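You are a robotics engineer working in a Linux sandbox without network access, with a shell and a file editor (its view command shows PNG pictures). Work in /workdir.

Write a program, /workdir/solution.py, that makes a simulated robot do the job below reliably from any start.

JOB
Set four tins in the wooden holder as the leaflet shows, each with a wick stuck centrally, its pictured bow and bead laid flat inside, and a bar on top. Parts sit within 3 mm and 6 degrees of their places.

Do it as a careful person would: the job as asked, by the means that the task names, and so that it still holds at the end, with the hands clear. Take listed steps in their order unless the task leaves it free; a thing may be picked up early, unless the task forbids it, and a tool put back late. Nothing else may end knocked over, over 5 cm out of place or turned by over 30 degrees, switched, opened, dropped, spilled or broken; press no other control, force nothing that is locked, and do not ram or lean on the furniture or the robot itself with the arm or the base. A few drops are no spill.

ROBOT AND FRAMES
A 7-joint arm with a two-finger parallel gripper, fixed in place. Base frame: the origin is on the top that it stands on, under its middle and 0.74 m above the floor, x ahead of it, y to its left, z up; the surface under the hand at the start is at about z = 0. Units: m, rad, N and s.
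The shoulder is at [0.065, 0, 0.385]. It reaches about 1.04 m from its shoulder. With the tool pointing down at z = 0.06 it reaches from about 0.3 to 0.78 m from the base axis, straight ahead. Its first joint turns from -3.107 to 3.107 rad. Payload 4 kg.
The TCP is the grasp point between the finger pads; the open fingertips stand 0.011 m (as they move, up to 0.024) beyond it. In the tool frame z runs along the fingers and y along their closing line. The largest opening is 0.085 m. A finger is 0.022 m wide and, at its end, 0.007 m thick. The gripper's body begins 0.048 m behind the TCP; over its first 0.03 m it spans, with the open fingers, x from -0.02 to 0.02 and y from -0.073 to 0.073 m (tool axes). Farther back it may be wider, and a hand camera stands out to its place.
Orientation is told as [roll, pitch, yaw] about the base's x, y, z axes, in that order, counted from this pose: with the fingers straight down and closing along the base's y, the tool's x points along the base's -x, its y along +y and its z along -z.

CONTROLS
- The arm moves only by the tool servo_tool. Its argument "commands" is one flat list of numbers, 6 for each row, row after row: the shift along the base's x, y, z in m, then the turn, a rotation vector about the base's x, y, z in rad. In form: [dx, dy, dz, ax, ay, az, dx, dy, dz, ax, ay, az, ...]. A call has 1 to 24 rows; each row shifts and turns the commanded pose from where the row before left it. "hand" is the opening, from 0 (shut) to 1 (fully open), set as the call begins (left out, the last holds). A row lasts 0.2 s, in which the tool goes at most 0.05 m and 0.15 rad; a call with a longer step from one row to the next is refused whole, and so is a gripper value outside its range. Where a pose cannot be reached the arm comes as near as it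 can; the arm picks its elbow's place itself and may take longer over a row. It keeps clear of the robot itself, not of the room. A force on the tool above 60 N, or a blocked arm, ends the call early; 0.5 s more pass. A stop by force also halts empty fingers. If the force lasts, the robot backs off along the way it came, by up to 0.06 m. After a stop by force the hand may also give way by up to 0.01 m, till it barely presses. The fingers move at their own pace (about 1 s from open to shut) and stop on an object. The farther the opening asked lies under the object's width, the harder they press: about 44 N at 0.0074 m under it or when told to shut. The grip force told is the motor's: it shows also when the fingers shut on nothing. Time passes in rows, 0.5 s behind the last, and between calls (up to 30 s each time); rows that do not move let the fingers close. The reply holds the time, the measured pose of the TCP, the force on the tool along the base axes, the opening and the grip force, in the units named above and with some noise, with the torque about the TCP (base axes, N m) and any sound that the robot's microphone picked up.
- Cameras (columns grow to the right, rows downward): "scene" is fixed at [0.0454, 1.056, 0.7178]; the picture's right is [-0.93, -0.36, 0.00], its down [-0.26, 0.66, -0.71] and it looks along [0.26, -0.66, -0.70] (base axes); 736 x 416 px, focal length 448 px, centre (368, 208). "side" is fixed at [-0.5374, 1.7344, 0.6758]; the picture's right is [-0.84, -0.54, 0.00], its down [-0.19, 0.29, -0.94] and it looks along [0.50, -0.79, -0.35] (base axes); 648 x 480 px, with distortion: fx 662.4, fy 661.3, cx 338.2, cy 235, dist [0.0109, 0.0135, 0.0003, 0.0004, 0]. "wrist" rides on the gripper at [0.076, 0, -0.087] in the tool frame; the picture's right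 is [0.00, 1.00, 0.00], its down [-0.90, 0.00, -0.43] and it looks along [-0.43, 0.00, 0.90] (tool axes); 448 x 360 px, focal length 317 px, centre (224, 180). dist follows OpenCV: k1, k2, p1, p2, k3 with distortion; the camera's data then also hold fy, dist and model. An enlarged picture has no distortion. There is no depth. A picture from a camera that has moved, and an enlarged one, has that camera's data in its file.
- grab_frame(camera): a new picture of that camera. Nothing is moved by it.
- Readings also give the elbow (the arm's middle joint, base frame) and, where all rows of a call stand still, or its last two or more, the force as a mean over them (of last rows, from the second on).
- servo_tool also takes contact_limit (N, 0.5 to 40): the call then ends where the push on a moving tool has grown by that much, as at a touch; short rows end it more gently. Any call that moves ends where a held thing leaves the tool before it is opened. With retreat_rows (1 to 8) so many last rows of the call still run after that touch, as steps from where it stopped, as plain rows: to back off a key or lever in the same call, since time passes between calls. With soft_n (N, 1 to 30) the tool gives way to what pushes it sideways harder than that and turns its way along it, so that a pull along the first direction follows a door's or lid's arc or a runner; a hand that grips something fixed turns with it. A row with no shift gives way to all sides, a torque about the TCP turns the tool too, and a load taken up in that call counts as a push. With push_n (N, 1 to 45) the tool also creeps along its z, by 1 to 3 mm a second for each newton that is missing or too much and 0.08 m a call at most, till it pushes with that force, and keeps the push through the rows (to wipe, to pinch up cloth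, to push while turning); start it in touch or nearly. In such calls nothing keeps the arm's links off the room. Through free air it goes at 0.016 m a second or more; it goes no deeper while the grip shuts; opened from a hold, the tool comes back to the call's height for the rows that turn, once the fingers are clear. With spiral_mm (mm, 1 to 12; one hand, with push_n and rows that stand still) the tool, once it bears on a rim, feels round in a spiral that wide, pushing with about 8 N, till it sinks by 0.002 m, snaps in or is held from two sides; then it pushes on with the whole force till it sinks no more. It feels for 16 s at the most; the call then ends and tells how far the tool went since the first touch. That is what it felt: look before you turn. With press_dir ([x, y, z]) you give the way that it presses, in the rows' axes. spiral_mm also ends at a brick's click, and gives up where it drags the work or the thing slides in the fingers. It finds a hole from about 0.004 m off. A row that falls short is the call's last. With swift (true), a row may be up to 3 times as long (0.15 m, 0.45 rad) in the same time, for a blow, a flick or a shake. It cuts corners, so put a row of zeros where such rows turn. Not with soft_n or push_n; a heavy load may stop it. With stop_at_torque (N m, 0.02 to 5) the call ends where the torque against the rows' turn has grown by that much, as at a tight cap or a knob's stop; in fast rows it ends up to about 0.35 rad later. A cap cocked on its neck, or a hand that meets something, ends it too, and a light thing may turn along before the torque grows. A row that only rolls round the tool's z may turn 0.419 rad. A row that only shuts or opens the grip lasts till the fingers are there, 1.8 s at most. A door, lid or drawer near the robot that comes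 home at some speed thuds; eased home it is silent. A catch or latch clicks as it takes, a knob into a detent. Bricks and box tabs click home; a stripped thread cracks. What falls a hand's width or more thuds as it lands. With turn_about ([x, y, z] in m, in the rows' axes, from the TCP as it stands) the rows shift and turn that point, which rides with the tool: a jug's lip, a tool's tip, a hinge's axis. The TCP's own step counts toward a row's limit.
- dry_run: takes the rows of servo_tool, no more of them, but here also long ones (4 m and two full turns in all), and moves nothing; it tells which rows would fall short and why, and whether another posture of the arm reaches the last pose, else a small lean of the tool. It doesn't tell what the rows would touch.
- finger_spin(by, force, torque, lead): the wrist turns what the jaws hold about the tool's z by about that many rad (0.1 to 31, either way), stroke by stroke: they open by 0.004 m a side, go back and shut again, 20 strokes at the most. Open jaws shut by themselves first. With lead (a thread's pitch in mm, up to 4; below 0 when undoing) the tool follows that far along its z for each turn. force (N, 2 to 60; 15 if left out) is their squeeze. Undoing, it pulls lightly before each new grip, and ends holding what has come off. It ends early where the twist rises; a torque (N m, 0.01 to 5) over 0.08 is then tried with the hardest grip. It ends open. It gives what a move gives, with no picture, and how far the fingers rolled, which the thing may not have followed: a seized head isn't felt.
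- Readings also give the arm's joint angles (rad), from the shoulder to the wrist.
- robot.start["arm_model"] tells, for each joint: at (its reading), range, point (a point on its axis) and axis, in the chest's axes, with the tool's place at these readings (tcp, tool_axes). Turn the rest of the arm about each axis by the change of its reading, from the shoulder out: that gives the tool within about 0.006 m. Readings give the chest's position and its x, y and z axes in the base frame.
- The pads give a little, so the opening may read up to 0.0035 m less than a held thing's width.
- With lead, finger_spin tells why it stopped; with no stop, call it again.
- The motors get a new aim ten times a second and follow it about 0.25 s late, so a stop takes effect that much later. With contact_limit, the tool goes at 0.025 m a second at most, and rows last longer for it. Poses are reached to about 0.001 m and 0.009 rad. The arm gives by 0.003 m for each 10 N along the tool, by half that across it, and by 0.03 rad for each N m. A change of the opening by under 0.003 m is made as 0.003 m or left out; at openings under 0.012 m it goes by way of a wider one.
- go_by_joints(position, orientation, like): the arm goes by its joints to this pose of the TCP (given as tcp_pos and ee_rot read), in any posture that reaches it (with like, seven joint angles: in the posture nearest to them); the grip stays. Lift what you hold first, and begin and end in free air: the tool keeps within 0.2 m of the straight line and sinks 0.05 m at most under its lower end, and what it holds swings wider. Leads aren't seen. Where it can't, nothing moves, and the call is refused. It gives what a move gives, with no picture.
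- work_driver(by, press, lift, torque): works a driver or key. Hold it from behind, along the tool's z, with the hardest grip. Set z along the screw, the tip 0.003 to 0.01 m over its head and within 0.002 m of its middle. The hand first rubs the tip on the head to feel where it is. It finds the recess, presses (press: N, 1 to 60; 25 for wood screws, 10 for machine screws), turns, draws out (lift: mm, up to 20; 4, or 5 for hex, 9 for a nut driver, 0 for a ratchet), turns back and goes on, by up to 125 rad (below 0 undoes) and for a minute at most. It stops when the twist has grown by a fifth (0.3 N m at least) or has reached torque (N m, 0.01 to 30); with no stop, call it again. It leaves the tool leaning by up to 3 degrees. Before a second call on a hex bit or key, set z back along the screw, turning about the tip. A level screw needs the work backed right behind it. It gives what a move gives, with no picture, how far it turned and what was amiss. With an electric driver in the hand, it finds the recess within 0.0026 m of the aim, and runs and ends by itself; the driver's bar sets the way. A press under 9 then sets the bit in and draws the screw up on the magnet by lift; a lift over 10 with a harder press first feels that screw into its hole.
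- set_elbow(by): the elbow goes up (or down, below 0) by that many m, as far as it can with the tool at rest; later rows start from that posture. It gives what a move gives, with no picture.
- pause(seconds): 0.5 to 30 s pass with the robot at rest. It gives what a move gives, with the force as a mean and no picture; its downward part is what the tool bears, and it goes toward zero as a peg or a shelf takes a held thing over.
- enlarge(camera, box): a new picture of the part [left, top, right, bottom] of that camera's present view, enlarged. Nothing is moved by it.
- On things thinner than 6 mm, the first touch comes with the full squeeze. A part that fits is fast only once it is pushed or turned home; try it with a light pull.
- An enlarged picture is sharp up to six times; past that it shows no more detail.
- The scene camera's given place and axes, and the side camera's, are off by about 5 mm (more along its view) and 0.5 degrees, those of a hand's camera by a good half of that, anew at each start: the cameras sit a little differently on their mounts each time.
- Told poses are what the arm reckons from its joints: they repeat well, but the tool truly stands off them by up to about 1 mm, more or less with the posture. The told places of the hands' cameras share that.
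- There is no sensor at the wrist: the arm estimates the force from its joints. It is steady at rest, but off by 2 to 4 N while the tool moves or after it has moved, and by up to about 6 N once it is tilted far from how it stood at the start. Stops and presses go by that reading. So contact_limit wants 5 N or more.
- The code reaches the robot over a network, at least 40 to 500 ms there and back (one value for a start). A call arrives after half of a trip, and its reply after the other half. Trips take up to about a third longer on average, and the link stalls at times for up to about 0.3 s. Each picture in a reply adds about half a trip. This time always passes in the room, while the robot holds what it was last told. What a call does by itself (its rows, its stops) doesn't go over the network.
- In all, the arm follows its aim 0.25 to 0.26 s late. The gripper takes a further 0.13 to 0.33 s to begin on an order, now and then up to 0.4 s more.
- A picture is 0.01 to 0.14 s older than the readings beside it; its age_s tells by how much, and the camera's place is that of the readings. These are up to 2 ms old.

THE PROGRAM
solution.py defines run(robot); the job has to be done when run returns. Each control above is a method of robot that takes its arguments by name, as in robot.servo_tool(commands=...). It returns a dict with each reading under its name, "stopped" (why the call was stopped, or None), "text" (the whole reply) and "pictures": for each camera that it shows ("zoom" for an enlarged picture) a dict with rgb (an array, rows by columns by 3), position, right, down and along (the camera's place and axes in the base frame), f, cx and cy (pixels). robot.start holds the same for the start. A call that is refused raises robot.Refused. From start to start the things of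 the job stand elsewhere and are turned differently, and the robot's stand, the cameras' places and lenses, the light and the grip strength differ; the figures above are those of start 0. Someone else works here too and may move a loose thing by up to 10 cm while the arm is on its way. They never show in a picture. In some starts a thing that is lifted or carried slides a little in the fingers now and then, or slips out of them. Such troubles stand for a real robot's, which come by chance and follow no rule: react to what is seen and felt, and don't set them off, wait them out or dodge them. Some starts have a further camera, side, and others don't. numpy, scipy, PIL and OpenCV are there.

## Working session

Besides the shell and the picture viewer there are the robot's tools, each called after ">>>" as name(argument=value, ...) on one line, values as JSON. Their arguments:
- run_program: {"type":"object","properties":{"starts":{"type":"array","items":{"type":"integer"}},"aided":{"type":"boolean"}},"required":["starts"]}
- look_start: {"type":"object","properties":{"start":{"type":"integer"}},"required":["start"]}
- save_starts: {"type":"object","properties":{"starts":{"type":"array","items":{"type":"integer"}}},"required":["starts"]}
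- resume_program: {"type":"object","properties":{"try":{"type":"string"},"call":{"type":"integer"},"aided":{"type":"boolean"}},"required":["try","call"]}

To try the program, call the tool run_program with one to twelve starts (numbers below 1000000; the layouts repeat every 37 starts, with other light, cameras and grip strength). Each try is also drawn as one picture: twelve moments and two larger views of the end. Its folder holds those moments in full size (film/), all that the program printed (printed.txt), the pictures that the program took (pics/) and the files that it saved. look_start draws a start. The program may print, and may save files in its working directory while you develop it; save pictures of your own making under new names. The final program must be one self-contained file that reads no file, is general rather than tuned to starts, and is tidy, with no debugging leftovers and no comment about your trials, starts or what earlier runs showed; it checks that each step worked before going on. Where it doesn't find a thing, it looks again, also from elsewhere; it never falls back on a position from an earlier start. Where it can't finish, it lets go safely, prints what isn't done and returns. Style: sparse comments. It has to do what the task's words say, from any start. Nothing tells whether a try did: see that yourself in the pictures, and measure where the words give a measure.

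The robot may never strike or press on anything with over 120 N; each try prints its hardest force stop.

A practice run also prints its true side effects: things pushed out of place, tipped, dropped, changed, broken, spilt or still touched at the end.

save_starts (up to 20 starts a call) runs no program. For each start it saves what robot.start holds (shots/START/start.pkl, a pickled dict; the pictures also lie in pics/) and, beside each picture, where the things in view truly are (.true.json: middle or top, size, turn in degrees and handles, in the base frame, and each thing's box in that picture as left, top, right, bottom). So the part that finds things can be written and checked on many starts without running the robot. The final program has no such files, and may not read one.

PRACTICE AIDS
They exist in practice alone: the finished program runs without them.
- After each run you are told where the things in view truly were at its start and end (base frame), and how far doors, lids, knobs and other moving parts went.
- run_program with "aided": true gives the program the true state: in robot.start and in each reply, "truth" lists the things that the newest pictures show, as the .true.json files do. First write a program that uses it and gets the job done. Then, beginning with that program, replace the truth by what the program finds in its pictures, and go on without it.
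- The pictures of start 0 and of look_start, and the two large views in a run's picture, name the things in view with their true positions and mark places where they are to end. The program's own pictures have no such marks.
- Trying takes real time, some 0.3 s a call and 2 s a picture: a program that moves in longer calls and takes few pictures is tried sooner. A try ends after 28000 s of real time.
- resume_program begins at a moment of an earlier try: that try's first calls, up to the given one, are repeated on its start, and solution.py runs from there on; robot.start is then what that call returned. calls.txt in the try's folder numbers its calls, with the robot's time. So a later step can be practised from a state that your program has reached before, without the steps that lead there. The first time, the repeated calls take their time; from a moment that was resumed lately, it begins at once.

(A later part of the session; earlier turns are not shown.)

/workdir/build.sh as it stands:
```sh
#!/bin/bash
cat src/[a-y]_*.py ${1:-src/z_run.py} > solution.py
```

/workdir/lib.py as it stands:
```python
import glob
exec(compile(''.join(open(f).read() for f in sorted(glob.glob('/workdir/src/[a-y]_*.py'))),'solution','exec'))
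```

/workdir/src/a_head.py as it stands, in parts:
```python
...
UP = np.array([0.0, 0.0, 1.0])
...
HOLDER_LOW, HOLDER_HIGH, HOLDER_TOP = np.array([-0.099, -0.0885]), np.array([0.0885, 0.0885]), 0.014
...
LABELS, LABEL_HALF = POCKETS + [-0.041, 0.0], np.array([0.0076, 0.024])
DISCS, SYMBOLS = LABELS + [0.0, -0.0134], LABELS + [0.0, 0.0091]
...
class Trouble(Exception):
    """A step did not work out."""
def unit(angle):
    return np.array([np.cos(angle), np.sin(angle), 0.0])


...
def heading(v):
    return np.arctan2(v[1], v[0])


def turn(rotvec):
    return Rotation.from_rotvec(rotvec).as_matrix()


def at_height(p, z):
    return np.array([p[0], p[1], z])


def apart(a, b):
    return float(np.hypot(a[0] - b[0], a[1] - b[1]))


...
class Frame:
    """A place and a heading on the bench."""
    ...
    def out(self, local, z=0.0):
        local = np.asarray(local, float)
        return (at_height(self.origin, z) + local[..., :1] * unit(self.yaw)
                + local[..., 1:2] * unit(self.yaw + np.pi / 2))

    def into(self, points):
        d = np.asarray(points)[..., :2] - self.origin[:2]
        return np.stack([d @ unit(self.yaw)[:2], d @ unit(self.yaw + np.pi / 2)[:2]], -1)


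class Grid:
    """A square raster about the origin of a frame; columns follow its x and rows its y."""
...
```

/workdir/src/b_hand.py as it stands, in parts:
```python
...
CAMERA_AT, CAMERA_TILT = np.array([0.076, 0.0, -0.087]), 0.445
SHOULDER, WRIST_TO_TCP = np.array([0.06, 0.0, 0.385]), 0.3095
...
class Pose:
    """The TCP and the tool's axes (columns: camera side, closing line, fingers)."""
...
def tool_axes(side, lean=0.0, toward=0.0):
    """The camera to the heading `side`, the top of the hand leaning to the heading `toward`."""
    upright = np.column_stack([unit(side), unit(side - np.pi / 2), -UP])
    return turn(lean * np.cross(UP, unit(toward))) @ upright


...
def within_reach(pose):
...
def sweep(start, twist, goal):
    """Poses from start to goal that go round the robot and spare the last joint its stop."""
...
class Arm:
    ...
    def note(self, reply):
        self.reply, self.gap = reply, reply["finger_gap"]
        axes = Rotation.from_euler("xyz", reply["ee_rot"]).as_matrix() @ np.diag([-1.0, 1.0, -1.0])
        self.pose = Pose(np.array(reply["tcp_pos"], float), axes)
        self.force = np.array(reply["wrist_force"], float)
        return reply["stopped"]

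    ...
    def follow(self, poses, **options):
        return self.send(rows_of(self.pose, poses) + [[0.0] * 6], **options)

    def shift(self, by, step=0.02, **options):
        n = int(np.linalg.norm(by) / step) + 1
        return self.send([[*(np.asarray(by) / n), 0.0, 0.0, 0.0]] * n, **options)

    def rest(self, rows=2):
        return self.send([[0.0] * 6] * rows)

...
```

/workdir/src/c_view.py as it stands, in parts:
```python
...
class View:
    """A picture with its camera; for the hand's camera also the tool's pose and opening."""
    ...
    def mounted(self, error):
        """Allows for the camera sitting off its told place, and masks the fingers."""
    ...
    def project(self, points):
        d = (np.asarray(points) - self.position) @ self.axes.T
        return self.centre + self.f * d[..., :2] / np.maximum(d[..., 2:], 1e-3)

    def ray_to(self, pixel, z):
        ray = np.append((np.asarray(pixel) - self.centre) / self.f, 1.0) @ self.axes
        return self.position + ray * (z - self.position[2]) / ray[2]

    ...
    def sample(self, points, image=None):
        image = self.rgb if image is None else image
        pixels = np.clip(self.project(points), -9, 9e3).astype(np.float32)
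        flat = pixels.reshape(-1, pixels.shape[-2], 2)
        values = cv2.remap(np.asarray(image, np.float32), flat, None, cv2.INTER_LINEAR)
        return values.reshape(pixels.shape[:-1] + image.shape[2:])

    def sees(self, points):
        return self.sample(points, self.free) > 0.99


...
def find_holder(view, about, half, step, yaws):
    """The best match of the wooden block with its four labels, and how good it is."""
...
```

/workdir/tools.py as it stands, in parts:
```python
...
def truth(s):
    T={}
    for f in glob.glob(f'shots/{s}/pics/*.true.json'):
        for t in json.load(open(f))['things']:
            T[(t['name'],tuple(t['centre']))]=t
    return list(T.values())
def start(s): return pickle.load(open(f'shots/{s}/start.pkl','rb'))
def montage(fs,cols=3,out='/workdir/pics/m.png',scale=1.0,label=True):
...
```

>>> run_program(starts=[7,16])

```text
start 7: the program ran to its end; ended at 59 s after 46 calls; force stops 0; side effects: none; picture: runs/017_start7/film.png
truly, at the start (base frame, m): unwicked tin middle [0.147, 0.636, 0.013], turned 106.0 degrees; tabbed wick middle [0.111, 0.25, 0.027], turned 172.0 degrees; puffy black bow middle [0.251, 0.247, 0.008], turned -80.0 degrees; large yellow bead middle [0.209, 0.201, 0.011], turned -90.0 degrees; wick bar middle [0.351, 0.48, 0.006], turned 100.0 degrees; unwicked tin middle [0.489, 0.673, 0.013], turned 3.0 degrees; tabbed wick middle [0.366, 0.173, 0.027], turned 12.0 degrees; puffy red bow middle [0.167, 0.247, 0.008], turned -105.0 degrees; large green bead middle [0.293, 0.201, 0.011], turned -90.0 degrees; wick bar middle [0.253, 0.562, 0.006], turned 114.0 degrees; unwicked tin middle [0.093, 0.33, 0.013], turned -83.0 degrees; tabbed wick middle [0.179, 0.135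, 0.007], turned 0.0 degrees; puffy blue bow middle [0.293, 0.247, 0.008], turned -90.0 degrees; large pink bead middle [0.167, 0.201, 0.011], turned -90.0 degrees; wick bar middle [0.069, 0.717, 0.006], turned 166.0 degrees; unwicked tin middle [0.06, 0.42, 0.013], turned 48.0 degrees
truly, at the end (base frame, m): unwicked tin middle [0.147, 0.636, 0.013], turned 106.0 degrees; tabbed wick middle [0.111, 0.25, 0.027], turned 172.0 degrees; puffy black bow middle [0.251, 0.247, 0.008], turned -80.0 degrees; large yellow bead middle [0.209, 0.201, 0.011], turned -90.0 degrees; wick bar middle [0.351, 0.48, 0.006], turned 100.0 degrees; unwicked tin middle [0.489, 0.673, 0.013], turned 3.0 degrees; tabbed wick middle [0.366, 0.173, 0.027], turned 12.0 degrees; puffy red bow middle [0.167, 0.247, 0.008], turned -105.0 degrees; large green bead middle [0.293, 0.201, 0.011], turned -90.0 degrees; wick bar middle [0.253, 0.562, 0.006], turned 114.0 degrees; unwicked tin middle [0.093, 0.33, 0.013], turned -83.0 degrees; tabbed wick middle [0.179, 0.135, 0.007], turned 0.0 degrees; puffy blue bow middle [0.293, 0.247, 0.008], turned -90.0 degrees; large pink bead middle [0.167, 0.201, 0.011], turned -90.0 degrees; wick bar middle [0.069, 0.717, 0.006], turned 166.0 degrees; unwicked tin middle [0.06, 0.42, 0.013], turned 48.0 degrees
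holder Frame(origin=array([0.236, 0.397, 0.   ]), yaw=np.float64(0.0)) 0.896959125995636
time 19.117459535598755 59.0 [ 1.72  0.74  0.23  1.88  0.43  0.68 -2.15]

start 16: the program ran to its end; ended at 77 s after 44 calls; force stops 0; side effects: none; picture: runs/017_start16/film.png
truly, at the start (base frame, m): unwicked tin middle [0.267, 0.185, 0.013], turned -113.0 degrees; tabbed wick middle [0.489, -0.02, 0.027], turned 54.0 degrees; puffy black bow middle [0.317, -0.039, 0.008], turned -125.0 degrees; large yellow bead middle [0.255, -0.041, 0.011], turned -135.0 degrees; wick bar middle [0.711, 0.217, 0.006], turned -154.0 degrees; unwicked tin middle [0.538, 0.359, 0.013], turned 162.0 degrees; tabbed wick middle [0.397, -0.104, 0.027], turned 38.0 degrees; puffy red bow middle [0.258, 0.021, 0.008], turned -150.0 degrees; large green bead middle [0.314, -0.1, 0.011], turned -135.0 degrees; wick bar middle [0.406, 0.261, 0.006], turned -149.0 degrees; unwicked tin middle [0.628, 0.154, 0.013], turned -29.0 degrees; tabbed wick middle [0.259, -0.197, 0.027], turned -180.0 degrees; puffy blue bow middle [0.347, -0.068, 0.008], turned -135.0 degrees; large pink bead middle [0.225, -0.011, 0.011], turned -135.0 degrees; wick bar middle [0.62, 0.284, 0.006], turned -78.0 degrees; unwicked tin middle [0.516, 0.244, 0.013], turned -10.0 degrees
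truly, at the end (base frame, m): unwicked tin middle [0.267, 0.185, 0.013], turned -113.0 degrees; tabbed wick middle [0.489, -0.02, 0.027], turned 54.0 degrees; puffy black bow middle [0.317, -0.039, 0.008], turned -125.0 degrees; large yellow bead middle [0.255, -0.041, 0.011], turned -135.0 degrees; wick bar middle [0.711, 0.217, 0.006], turned -154.0 degrees; unwicked tin middle [0.538, 0.359, 0.013], turned 162.0 degrees; tabbed wick middle [0.397, -0.104, 0.027], turned 38.0 degrees; puffy red bow middle [0.258, 0.021, 0.008], turned -150.0 degrees; wick bar middle [0.406, 0.261, 0.006], turned -149.0 degrees; unwicked tin middle [0.628, 0.154, 0.013], turned -29.0 degrees; puffy blue bow middle [0.347, -0.068, 0.008], turned -135.0 degrees; large pink bead middle [0.225, -0.011, 0.011], turned -135.0 degrees; wick bar middle [0.62, 0.284, 0.006], turned -78.0 degrees; unwicked tin middle [0.516, 0.244, 0.013], turned -10.0 degrees; tabbed wick middle [0.293, 0.044, 0.027], turned -165.0 degrees; puffy purple bow middle [0.288, -0.009, 0.008], turned -115.0 degrees
holder Frame(origin=array([0.416, 0.08 , 0.   ]), yaw=np.float64(5.497787143782138)) 0.9233338236808777
skip 0
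time 22.552279949188232 76.4 [ 1.42  0.97  1.12  2.11 -0.7   0.67 -1.12]
```

```bash
cd /workdir; ls runs/017*
```

```text
runs/017_start16:
calls.txt
data.pkl
film
film.png
pics
printed.txt
solution.py

runs/017_start7:
calls.txt
data.pkl
film
film.png
pics
printed.txt
solution.py
```

```bash
cd /workdir; cat >> tools.py <<'E'
def rundir(s,run=None): return sorted(glob.glob(f'/workdir/runs/{run or "*"}_start{s}'))[-1]
E
python - <<'E'
from tools import *
from lib import *
D,o,yaw=pickle.load(open('runs/017_start7/data.pkl','rb'))
ims=[]
for tag,p,P,A,g in D[:12]:
    v=View(p,Pose(P,A),g).mounted(np.zeros(6))
    im=p['rgb'][:,:,::-1].copy()
    cs,_=cv2.findContours((v.free<1).astype(np.uint8),cv2.RETR_LIST,cv2.CHAIN_APPROX_NONE); cv2.drawContours(im,cs,-1,(0,0,255),1)
    ims.append(im)
montage(ims,4)
E
```

```text
(no output)
```

View /workdir/pics/m.png

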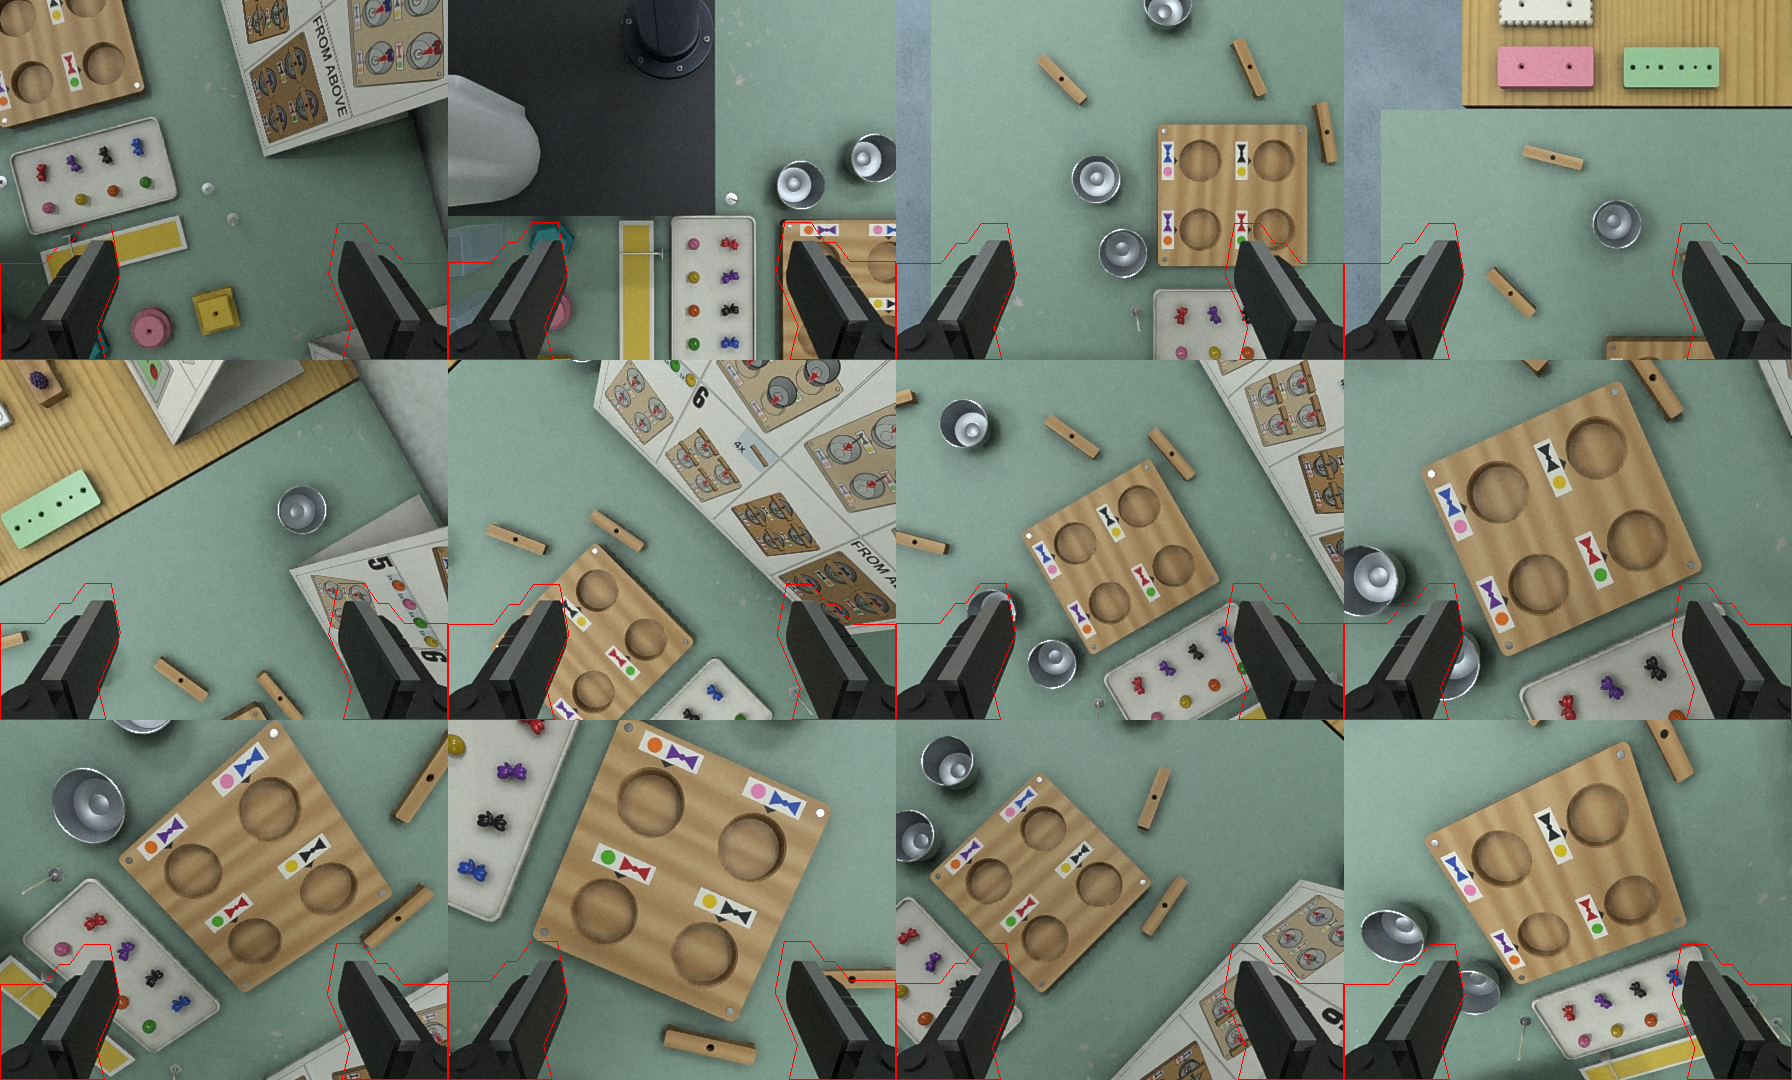

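```bash
cd /workdir; cat > exp/survey.py <<'E'
import pickle,time
def camera_pose(target, distance, side, lean):
    axes = tool_axes(side, lean, side + np.pi)
    along = axes @ np.array([-np.sin(CAMERA_TILT), 0, np.cos(CAMERA_TILT)])
    return Pose(target - distance * along - axes @ CAMERA_AT, axes)
def run(robot):
    t0=time.time()
    arm=Arm(robot); D=[]
    v=View(robot.start['pictures']['scene'])
    h,sc=find_holder(v,SHOULDER,0.8,0.004,np.radians(np.arange(0,360,4)))
    def go(P):
        path=sweep(arm.pose,arm.twist,P)
        st=arm.follow(path); arm.rest(1)
        e=np.linalg.norm(arm.pose.p-P.p)
        if st or e>0.004: print('miss',st,round(e,4),np.round(arm.reply['joint angles'],2))
        side=(np.array(arm.reply['elbow'])-SHOULDER)@unit(heading(arm.pose.wrist)+np.pi/2)
        if abs(side)>0.1:
            q=np.round(arm.reply['joint angles'],2)
            arm.note(robot.set_elbow(by=0.1))
            print('elbow',round(side,2),q,np.round(arm.reply['joint angles'],2),round(np.linalg.norm(arm.pose.p-P.p),4))
            arm.rest(1)
    def snap(tag,sharp=False):
        if sharp:
            t=[[robot.enlarge(camera='wrist',box=[x,y,x+224,y+180])['pictures']['zoom'] for x in (0,224)] for y in (0,180)]
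            p=dict(t[0][0],rgb=np.vstack([np.hstack([q['rgb'] for q in row]) for row in t]))
            if len(D)==0: print([(q['f'],q['cx'],q['cy']) for r in t for q in r])
        else: p=robot.grab_frame(camera='wrist')['pictures']['wrist']
        D.append((tag,p,arm.pose.p,arm.pose.axes,arm.gap))
    arm.shift(UP*max(0.001,0.31-arm.pose.p[2]))
    for loc in [(0.19,-0.27),(0,-0.27),(-0.19,-0.27),(-0.19,-0.09),(0,-0.09),(0.19,-0.09),(0.19,0.09),(0,0.09),(-0.19,0.09),(-0.19,0.27),(0,0.27),(0.19,0.27)]:
        T=h.out(loc); C=[]
        for side in np.radians(np.arange(0,360,15)):
            for off in np.radians([0,10,-10,20,-20,30,-30]):
                P=camera_pose(T,0.41/np.cos(off),side,CAMERA_TILT+off)
                if within_reach(P) and apart(P.p,[-0.05,0.18])>0.15 and apart(P.wrist+SHOULDER,[-0.05,0.18])>0.15: C.append((abs(off)*4+abs(P.twist-arm.twist)*0.1+abs(P.twist)*0.15,len(C),P))
        if C: go(min(C)[2]); snap('survey',True)
        else: print('no view',loc)
    az=heading(h.origin-SHOULDER)
    for tw,lean,dist,off in [(0,25,0.27,0),(1.3,5,0.30,0.03),(2.4,22,0.25,-0.0),(1.2,30,0.36,-0.09),(0,0,0.3,0.0),(-1.2,30,0.33,0.09),(-2.4,10,0.28,0),(-1.4,25,0.24,0.0)]:
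        side=az+tw
        P=camera_pose(h.out([0,0],0.014)+off*unit(side+np.pi/2)-0.02*unit(side),dist,side,np.radians(lean))
        if within_reach(P): go(P); snap('cal')
        else: print('skip',tw)
    pickle.dump((D,h.origin,h.yaw),open('data.pkl','wb'))
    print('time',round(time.time()-t0),arm.reply['clock'],np.round(arm.reply['joint angles'],2))
E
./build.sh exp/survey.py; df -h /workdir | tail -1
```

```text
/dev/vda        252G  1.6G   80G   2% /
```

>>> run_program(starts=[7,16,15,18])

```text
start 7: the program ran to its end; ended at 83 s after 101 calls; force stops 0; side effects: none; picture: runs/018_start7/film.png
truly, at the start (base frame, m): unwicked tin middle [0.147, 0.636, 0.013], turned 106.0 degrees; tabbed wick middle [0.111, 0.25, 0.027], turned 172.0 degrees; puffy black bow middle [0.251, 0.247, 0.008], turned -80.0 degrees; large yellow bead middle [0.209, 0.201, 0.011], turned -90.0 degrees; wick bar middle [0.351, 0.48, 0.006], turned 100.0 degrees; unwicked tin middle [0.489, 0.673, 0.013], turned 3.0 degrees; tabbed wick middle [0.366, 0.173, 0.027], turned 12.0 degrees; puffy red bow middle [0.167, 0.247, 0.008], turned -105.0 degrees; large green bead middle [0.293, 0.201, 0.011], turned -90.0 degrees; wick bar middle [0.253, 0.562, 0.006], turned 114.0 degrees; unwicked tin middle [0.093, 0.33, 0.013], turned -83.0 degrees; tabbed wick middle [0.179, 0.135, 0.007], turned 0.0 degrees; puffy blue bow middle [0.293, 0.247, 0.008], turned -90.0 degrees; large pink bead middle [0.167, 0.201, 0.011], turned -90.0 degrees; wick bar middle [0.069, 0.717, 0.006], turned 166.0 degrees; unwicked tin middle [0.06, 0.42, 0.013], turned 48.0 degrees
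truly, at the end (base frame, m): unwicked tin middle [0.147, 0.636, 0.013], turned 106.0 degrees; tabbed wick middle [0.111, 0.25, 0.027], turned 172.0 degrees; puffy black bow middle [0.251, 0.247, 0.008], turned -80.0 degrees; large yellow bead middle [0.209, 0.201, 0.011], turned -90.0 degrees; wick bar middle [0.351, 0.48, 0.006], turned 100.0 degrees; unwicked tin middle [0.489, 0.673, 0.013], turned 3.0 degrees; tabbed wick middle [0.366, 0.173, 0.027], turned 12.0 degrees; puffy red bow middle [0.167, 0.247, 0.008], turned -105.0 degrees; large green bead middle [0.293, 0.201, 0.011], turned -90.0 degrees; wick bar middle [0.253, 0.562, 0.006], turned 114.0 degrees; unwicked tin middle [0.093, 0.33, 0.013], turned -83.0 degrees; tabbed wick middle [0.179, 0.135, 0.007], turned 0.0 degrees; puffy blue bow middle [0.293, 0.247, 0.008], turned -90.0 degrees; large pink bead middle [0.167, 0.201, 0.011], turned -90.0 degrees; wick bar middle [0.069, 0.717, 0.006], turned 166.0 degrees; unwicked tin middle [0.06, 0.42, 0.013], turned 48.0 degrees
[(633.7, 448.0, 360.0), (633.7, 0.0, 360.0), (633.7, 448.0, 0.0), (633.7, 0.0, 0.0)]
elbow -0.12 [ 0.67  0.66 -0.71  1.87  0.48  0.76  0.84] [ 1.05  0.55 -0.14  1.88 -0.02  0.69  1.31] 0.0005
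elbow 0.1 [ 1.91  0.82  0.54  1.83  0.08  0.65 -1.81] [ 1.7   0.77  0.22  1.82  0.44  0.7  -2.13] 0.0006
time 34 83.2 [ 1.7   0.77  0.22  1.82  0.44  0.7  -2.13]

start 16: the program ran to its end; ended at 127 s after 93 calls; force stops 0; side effects: none; picture: runs/018_start16/film.png
truly, at the start (base frame, m): unwicked tin middle [0.267, 0.185, 0.013], turned -113.0 degrees; tabbed wick middle [0.489, -0.02, 0.027], turned 54.0 degrees; puffy black bow middle [0.317, -0.039, 0.008], turned -125.0 degrees; large yellow bead middle [0.255, -0.041, 0.011], turned -135.0 degrees; wick bar middle [0.711, 0.217, 0.006], turned -154.0 degrees; unwicked tin middle [0.538, 0.359, 0.013], turned 162.0 degrees; tabbed wick middle [0.397, -0.104, 0.027], turned 38.0 degrees; puffy red bow middle [0.258, 0.021, 0.008], turned -150.0 degrees; large green bead middle [0.314, -0.1, 0.011], turned -135.0 degrees; wick bar middle [0.406, 0.261, 0.006], turned -149.0 degrees; unwicked tin middle [0.628, 0.154, 0.013], turned -29.0 degrees; tabbed wick middle [0.259, -0.197, 0.027], turned -180.0 degrees; puffy blue bow middle [0.347, -0.068, 0.008], turned -135.0 degrees; large pink bead middle [0.225, -0.011, 0.011], turned -135.0 degrees; wick bar middle [0.62, 0.284, 0.006], turned -78.0 degrees; unwicked tin middle [0.516, 0.244, 0.013], turned -10.0 degrees
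truly, at the end (base frame, m): unwicked tin middle [0.267, 0.185, 0.013], turned -113.0 degrees; tabbed wick middle [0.489, -0.02, 0.027], turned 54.0 degrees; puffy black bow middle [0.317, -0.039, 0.008], turned -125.0 degrees; large yellow bead middle [0.255, -0.041, 0.011], turned -135.0 degrees; wick bar middle [0.711, 0.217, 0.006], turned -154.0 degrees; unwicked tin middle [0.538, 0.359, 0.013], turned 162.0 degrees; tabbed wick middle [0.397, -0.104, 0.027], turned 38.0 degrees; puffy red bow middle [0.258, 0.021, 0.008], turned -150.0 degrees; wick bar middle [0.406, 0.261, 0.006], turned -149.0 degrees; unwicked tin middle [0.628, 0.154, 0.013], turned -29.0 degrees; puffy blue bow middle [0.347, -0.068, 0.008], turned -135.0 degrees; large pink bead middle [0.225, -0.011, 0.011], turned -135.0 degrees; wick bar middle [0.62, 0.284, 0.006], turned -78.0 degrees; unwicked tin middle [0.516, 0.244, 0.013], turned -10.0 degrees; tabbed wick middle [0.293, 0.044, 0.027], turned -165.0 degrees; puffy purple bow middle [0.288, -0.009, 0.008], turned -115.0 degrees
[(633.7, 448.0, 360.0), (633.7, 0.0, 360.0), (633.7, 448.0, 0.0), (633.7, 0.0, 0.0)]
no view (-0.19, -0.27)
skip 0
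elbow -0.17 [-0.44  0.98 -0.83  1.64  0.47  1.11  2.14] [-0.08  0.8  -0.18  1.65 -0.08  1.03  2.64] 0.0005
elbow 0.21 [ 1.53  0.9   1.2   1.85 -0.4   0.84 -1.22] [ 1.08  0.61  0.38  1.83  0.42  0.84 -2.  ] 0.0006
time 43 125.6 [ 1.02  0.7   0.42  2.08  0.3   0.54 -2.09]

start 15: the program ran to its end; ended at 103 s after 101 calls; force stops 0; side effects: none; picture: runs/018_start15/film.png
truly, at the start (base frame, m): unwicked tin middle [0.03, 0.695, 0.013], turned -50.0 degrees; tabbed wick middle [0.24, 0.24, 0.008], turned -14.0 degrees; puffy black bow middle [0.301, 0.297, 0.008], turned -80.0 degrees; large yellow bead middle [0.259, 0.251, 0.011], turned -90.0 degrees; wick bar middle [0.395, 0.604, 0.006], turned 51.0 degrees; unwicked tin middle [0.451, 0.705, 0.013], turned -62.0 degrees; tabbed wick middle [0.343, 0.414, 0.033], turned -44.0 degrees; puffy red bow middle [0.217, 0.297, 0.008], turned -105.0 degrees; large green bead middle [0.343, 0.251, 0.011], turned -90.0 degrees; wick bar middle [0.447, 0.376, 0.006], turned 92.0 degrees; unwicked tin middle [0.181, 0.69, 0.013], turned 121.0 degrees; tabbed wick middle [0.226, 0.34, 0.027], turned -35.0 degrees; puffy blue bow middle [0.343, 0.297, 0.008], turned -90.0 degrees; large pink bead middle [0.217, 0.251, 0.011], turned -90.0 degrees; wick bar middle [0.309, 0.606, 0.006], turned 129.0 degrees; unwicked tin middle [0.202, 0.78, 0.013], turned 177.0 degrees
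truly, at the end (base frame, m): unwicked tin middle [0.03, 0.695, 0.013], turned -50.0 degrees; tabbed wick middle [0.24, 0.24, 0.008], turned -14.0 degrees; puffy black bow middle [0.301, 0.297, 0.008], turned -80.0 degrees; large yellow bead middle [0.259, 0.251, 0.011], turned -90.0 degrees; wick bar middle [0.395, 0.604, 0.006], turned 51.0 degrees; unwicked tin middle [0.451, 0.705, 0.013], turned -62.0 degrees; tabbed wick middle [0.343, 0.414, 0.033], turned -44.0 degrees; puffy red bow middle [0.217, 0.297, 0.008], turned -105.0 degrees; large green bead middle [0.343, 0.251, 0.011], turned -90.0 degrees; wick bar middle [0.447, 0.376, 0.006], turned 92.0 degrees; unwicked tin middle [0.181, 0.69, 0.013], turned 121.0 degrees; tabbed wick middle [0.226, 0.34, 0.027], turned -35.0 degrees; puffy blue bow middle [0.343, 0.297, 0.008], turned -90.0 degrees; large pink bead middle [0.217, 0.251, 0.011], turned -90.0 degrees; wick bar middle [0.309, 0.606, 0.006], turned 129.0 degrees; unwicked tin middle [0.202, 0.78, 0.013], turned 177.0 degrees
[(633.7, 448.0, 360.0), (633.7, 0.0, 360.0), (633.7, 448.0, 0.0), (633.7, 0.0, 0.0)]
elbow -0.11 [ 0.68  1.18 -0.73  0.98  0.41  1.45  2.28] [ 0.87  1.07 -0.19  1.   -0.05  1.4   2.55] 0.0002
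elbow 0.12 [ 1.92  0.92  0.74  1.34 -0.06  0.99 -1.48] [ 1.73  0.84  0.36  1.34  0.3   1.02 -1.74] 0.0004
time 42 102.6 [ 1.69  0.87  0.38  1.6   0.21  0.78 -1.87]

start 18: the program ran to its end; ended at 91 s after 101 calls; force stops 0; side effects: none; picture: runs/018_start18/film.png
truly, at the start (base frame, m): unwicked tin middle [0.275, 0.641, 0.013], turned -128.0 degrees; tabbed wick middle [0.224, 0.185, 0.007], turned -180.0 degrees; puffy black bow middle [0.301, 0.297, 0.008], turned -80.0 degrees; large yellow bead middle [0.259, 0.251, 0.011], turned -90.0 degrees; wick bar middle [0.483, 0.8, 0.006], turned 164.0 degrees; unwicked tin middle [0.138, 0.767, 0.013], turned -87.0 degrees; tabbed wick middle [0.183, 0.239, 0.035], turned 54.0 degrees; puffy red bow middle [0.217, 0.297, 0.008], turned -105.0 degrees; large green bead middle [0.343, 0.251, 0.011], turned -90.0 degrees; wick bar middle [0.409, 0.701, 0.006], turned 129.0 degrees; unwicked tin middle [0.069, 0.47, 0.013], turned -53.0 degrees; tabbed wick middle [0.413, 0.248, 0.004], turned -84.0 degrees; puffy blue bow middle [0.343, 0.297, 0.008], turned -90.0 degrees; large pink bead middle [0.217, 0.251, 0.011], turned -90.0 degrees; wick bar middle [0.359, 0.79, 0.006], turned -70.0 degrees; unwicked tin middle [0.163, 0.635, 0.013], turned 75.0 degrees
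truly, at the end (base frame, m): unwicked tin middle [0.275, 0.641, 0.013], turned -128.0 degrees; tabbed wick middle [0.224, 0.185, 0.007], turned -180.0 degrees; puffy black bow middle [0.301, 0.297, 0.008], turned -80.0 degrees; large yellow bead middle [0.259, 0.251, 0.011], turned -90.0 degrees; wick bar middle [0.483, 0.8, 0.006], turned 164.0 degrees; unwicked tin middle [0.138, 0.767, 0.013], turned -87.0 degrees; tabbed wick middle [0.183, 0.239, 0.035], turned 54.0 degrees; puffy red bow middle [0.217, 0.297, 0.008], turned -105.0 degrees; large green bead middle [0.343, 0.251, 0.011], turned -90.0 degrees; wick bar middle [0.409, 0.701, 0.006], turned 129.0 degrees; unwicked tin middle [0.069, 0.47, 0.013], turned -53.0 degrees; tabbed wick middle [0.413, 0.248, 0.004], turned -84.0 degrees; puffy blue bow middle [0.343, 0.297, 0.008], turned -90.0 degrees; large pink bead middle [0.217, 0.251, 0.011], turned -90.0 degrees; wick bar middle [0.359, 0.79, 0.006], turned -70.0 degrees; unwicked tin middle [0.163, 0.635, 0.013], turned 75.0 degrees
[(633.7, 448.0, 360.0), (633.7, 0.0, 360.0), (633.7, 448.0, 0.0), (633.7, 0.0, 0.0)]
elbow -0.11 [ 0.66  1.16 -0.73  1.03  0.4   1.42  2.27] [ 0.87  1.05 -0.18  1.04 -0.07  1.37  2.56] 0.0003
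elbow 0.11 [ 1.9   0.89  0.67  1.36  0.03  0.99 -1.54] [ 1.61  0.82  0.1   1.35  0.52  1.07 -1.89] 0.0008
time 37 90.8 [ 1.56  0.84  0.14  1.61  0.45  0.82 -2.08]
```

```bash
cd /workdir; cat >> src/c_view.py <<'E'
def peak(scores):
    """The place of the highest score, between the cells, as (column, row), and that score."""
    _, top, _, (col, row) = cv2.minMaxLoc(scores)
    place = np.array([col, row], float)
    if 0 < col < scores.shape[1] - 1 and 0 < row < scores.shape[0] - 1:
        for k, (a, b) in enumerate((scores[row, [col - 1, col + 1]], scores[[row - 1, row + 1], col])):
            place[k] += 0.5 * (b - a) / max(2 * top - a - b, 1e-9)
    return place, top


def label_ink(local):
    """Masks of the bead's disc and of the bow's symbol on a label."""
    disc = np.linalg.norm(local - (DISCS - LABELS)[0], axis=-1) < 0.0058
    across, along = np.moveaxis(abs(local - (SYMBOLS - LABELS)[0]), -1, 0)
    return disc, (along < 0.0113) & (across < np.maximum(0.0016, 0.52 * along))


def find_label(view, holder, k):
    """The pixel at the middle of a label, or None."""
    grid = Grid(Frame(holder.out(LABELS[k]), holder.yaw), 0.036, 0.0003)
    points = grid.points(HOLDER_TOP)
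    paper = np.all(abs(grid.local) < LABEL_HALF, -1)
    if not view.sees(points)[np.all(abs(grid.local) < LABEL_HALF + 0.005, -1)].all():
        return None
    rgb = view.sample(points)
    white = np.percentile(rgb[paper], 85, axis=0)
    image = np.clip(((rgb / white).min(-1) - 0.6) / 0.35, 0, 1).astype(np.float32)
    disc, symbol = label_ink(grid.local)
    half = np.round((LABEL_HALF + 0.002) / grid.step).astype(int)
    pattern = cv2.GaussianBlur((paper & ~disc & ~symbol).astype(np.float32), (0, 0), 1.5)
    pattern = pattern[grid.mid - half[1]:grid.mid + half[1] + 1, grid.mid - half[0]:grid.mid + half[0] + 1]
    place, score = peak(cv2.matchTemplate(image, pattern, cv2.TM_CCOEFF_NORMED))
    return view.project(grid.place(*(place + half), HOLDER_TOP)) if score > 0.65 else None


def calibrate(views, holder):
    """The hand camera's mounting error, the holder's frame and the bench's height, from the labels."""
    sights = [(view, k, find_label(view, holder, k)) for view in views for k in range(4)]
    sights = [sight for sight in sights if sight[2] is not None]
    if len(sights) < 14:
        raise Trouble("the holder's labels were not seen often enough")

    def misses(x):
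        labels = Frame(x[6:9], x[9]).out(LABELS, HOLDER_TOP + x[8])
        camera_turn, out = turn(x[3:6]), []
        for view, k, pixel in sights:
            position, axes = view.told
            d = ((labels[k] - position) @ axes.T - x[:3]) @ camera_turn
            out.append((view.centre + view.f * d[:2] / d[2] - pixel) * d[2] / view.f / 0.0004)
        return np.concatenate(out + [x[:3] / 0.006, x[3:6] / 0.01, x[8:9] / 0.002])

    fit = least_squares(misses, np.r_[np.zeros(6), holder.origin[:2], 0.0, holder.yaw], loss="soft_l1", x_scale=0.001)
    spread = 0.0004 * np.median(abs(fit.fun[:-7]))
    if spread > 0.001:
        raise Trouble("the hand's camera could not be calibrated")
    return fit.x[:6], Frame(at_height(fit.x[6:8], 0.0), fit.x[9]), fit.x[8]


E
cat >> lib.py <<'E'
import pickle
def load(s,run='*'):
    f=sorted(glob.glob(f'/workdir/runs/{run}_start{s}/data.pkl'))[-1]
    D,o,yaw=pickle.load(open(f,'rb'))
    V=[(tag,View(p,Pose(P,A),g).mounted(np.zeros(6))) for tag,p,P,A,g in D]
    S=[v for t,v in V if t=='survey']; C=[v for t,v in V if t=='cal']
    h,sc=find_holder(C[0],o,0.03,0.001,yaw+np.radians(np.arange(-5,5.1,1)))
    return S,C,h
def loadcal(s,run='*'):
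    S,C,h=load(s,run); e,h,z=calibrate(S+C,h)
    for v in S+C: v.mounted(e)
    return S,C,h
E
cat > /tmp/a.py <<'E'
from tools import *
from lib import *
import time
np.set_printoptions(suppress=True,linewidth=200)
for s in (7,16,15,18):
    S,C,h=load(s)
    for name,V in (('cal',C),('all',S+C),('survey',S)):
        t=time.time()
        try: e,h2,z=calibrate(V,h)
        except Trouble as ex: print(ex); continue
        print(s,name,(e*1000).round(1),(h2.origin*1000).round(1),round(np.degrees(h2.yaw),2),round(z*1000,2),round(time.time()-t,1))
    e,h2,z=calibrate(S+C,h)
    out=[]
    for v in S+C:
        v.mounted(e); r=[]
        for k in range(4):
            px=find_label(v,h2,k)
            if px is not None: r.append(h2.into(v.ray_to(px,HOLDER_TOP+z))-LABELS[k])
        if r: out.append((len(r),(np.mean(r,0)*1000).round(1).tolist(),round(np.std(r,0).max()*1000,2)))
    print(out)
E
python - < /tmp/a.py | sed 's/np.float64//g'
```

```text
7 cal [-2.  -3.8  0.4 -4.2  0.5 -2.2] [235.7 400.1   0. ] 0.08 0.65 0.5
7 all [-2.  -3.6  0.5 -3.2  0.6 -0.9] [235.7 400.1   0. ] -0.0 0.69 1.0
7 survey [-1.4 -2.8  1.2 -1.2 -0.5 -0.4] [235.8 400.2   0. ] -0.03 0.12 0.5
[(1, [-0.3, -0.1], (0.0)), (1, [0.2, 0.2], (0.0)), (2, [0.1, -0.1], (0.03)), (4, [-0.1, 0.0], (0.07)), (1, [-0.2, -0.1], (0.0)), (4, [-0.1, -0.1], (0.05)), (2, [0.2, 0.0], (0.02)), (4, [0.1, -0.3], (0.06)), (4, [0.1, -0.2], (0.08)), (3, [0.0, 0.1], (0.09)), (4, [-0.1, 0.1], (0.06)), (4, [0.0, 0.2], (0.06)), (3, [0.0, -0.0], (0.03)), (4, [-0.1, -0.1], (0.04)), (3, [0.2, 0.3], (0.05))]
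16 cal [-0.7 -0.8  6.5  0.  -2.  -6.4] [415.7  81.    0. ] 314.95 -0.16 0.4
16 all [-1.1 -1.   6.1 -0.8 -0.6 -6. ] [415.7  81.1   0. ] 314.95 -0.1 0.8
16 survey [-3.5 -1.   5.2 -0.1  4.6 -6.8] [415.9  81.6   0. ] 314.97 0.5 0.4
[(3, [-0.0, 0.6], (0.12)), (4, [0.4, 0.4], (0.09)), (1, [-0.2, -0.1], (0.0)), (4, [-0.1, 0.2], (0.1)), (3, [-0.8, 0.3], (0.15)), (4, [0.1, -0.5], (0.06)), (3, [-0.0, -0.3], (0.07)), (4, [0.3, -0.2], (0.09)), (4, [0.3, 0.4], (0.08)), (3, [-0.1, -0.4], (0.07)), (4, [-0.0, 0.2], (0.13)), (3, [0.0, -0.2], (0.18))]
15 cal [ 0.4  2.6 -0.7  1.7  1.  -1.7] [286.  449.8   0. ] 0.11 -0.22 0.4
15 all [ 0.3  2.8 -0.9  2.2  1.2 -0.4] [286.  449.8   0. ] 0.04 -0.16 0.9
15 survey [ 0.   2.9 -0.8  1.4  1.3 -0.7] [285.6 449.5   0. ] 0.06 -0.01 0.4
[(3, [-0.2, 0.2], (0.03)), (4, [-0.0, -0.0], (0.05)), (4, [0.1, -0.1], (0.02)), (2, [-0.1, -0.1], (0.03)), (4, [0.3, -0.1], (0.04)), (4, [-0.1, -0.0], (0.03)), (3, [0.2, -0.0], (0.01)), (3, [-0.1, 0.1], (0.1)), (4, [-0.0, 0.0], (0.06)), (3, [-0.1, -0.0], (0.06)), (4, [-0.1, 0.0], (0.04)), (3, [0.1, 0.2], (0.07))]
18 cal [-0.5  0.3  1.5  1.2 -1.4  1.4] [286.2 449.9   0. ] 0.05 0.18 0.4
18 all [-0.4  0.1  1.5  0.7 -1.6  1.7] [286.2 450.    0. ] 0.04 0.23 0.9
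18 survey [-0.6  0.2  1.6  0.9 -2.   0.8] [285.8 450.2   0. ] 0.11 0.16 0.4
[(3, [-0.0, 0.2], (0.03)), (4, [0.0, -0.0], (0.02)), (1, [-0.1, 0.1], (0.0)), (4, [-0.1, 0.1], (0.06)), (2, [0.0, -0.2], (0.03)), (4, [-0.2, -0.0], (0.11)), (4, [0.4, 0.1], (0.07)), (3, [-0.1, -0.1], (0.07)), (3, [0.0, -0.2], (0.03)), (4, [0.2, -0.0], (0.09)), (3, [0.0, 0.2], (0.1)), (4, [-0.1, -0.2], (0.04)), (3, [0.0, 0.2], (0.09))]
```

```bash
cd /workdir; cat > /tmp/a.py <<'E'
from tools import *
from lib import *
ims=[]
for s in (7,15,18):
    S,C,h=loadcal(s)
    for t in truth(s):
        if 'tabbed' in t['name'] and (t['tilt']>0 or t['centre'][2]>0.03):
            c=np.array(t['centre']); row=[]
            for v in S:
                if v.sees(c[None])[0]:
                    u=v.project(c); im=cv2.getRectSubPix(v.rgb,(110,110),(float(u[0]),float(u[1])))
                    row.append(cv2.resize(im,None,fx=2,fy=2,interpolation=cv2.INTER_CUBIC).clip(0,255).astype(np.uint8)[:,:,::-1])
            ims+=(row+[np.zeros((220,220,3),np.uint8)]*6)[:6]
montage(ims,6)
E
python - < /tmp/a.py
```

```text
(no output)
```

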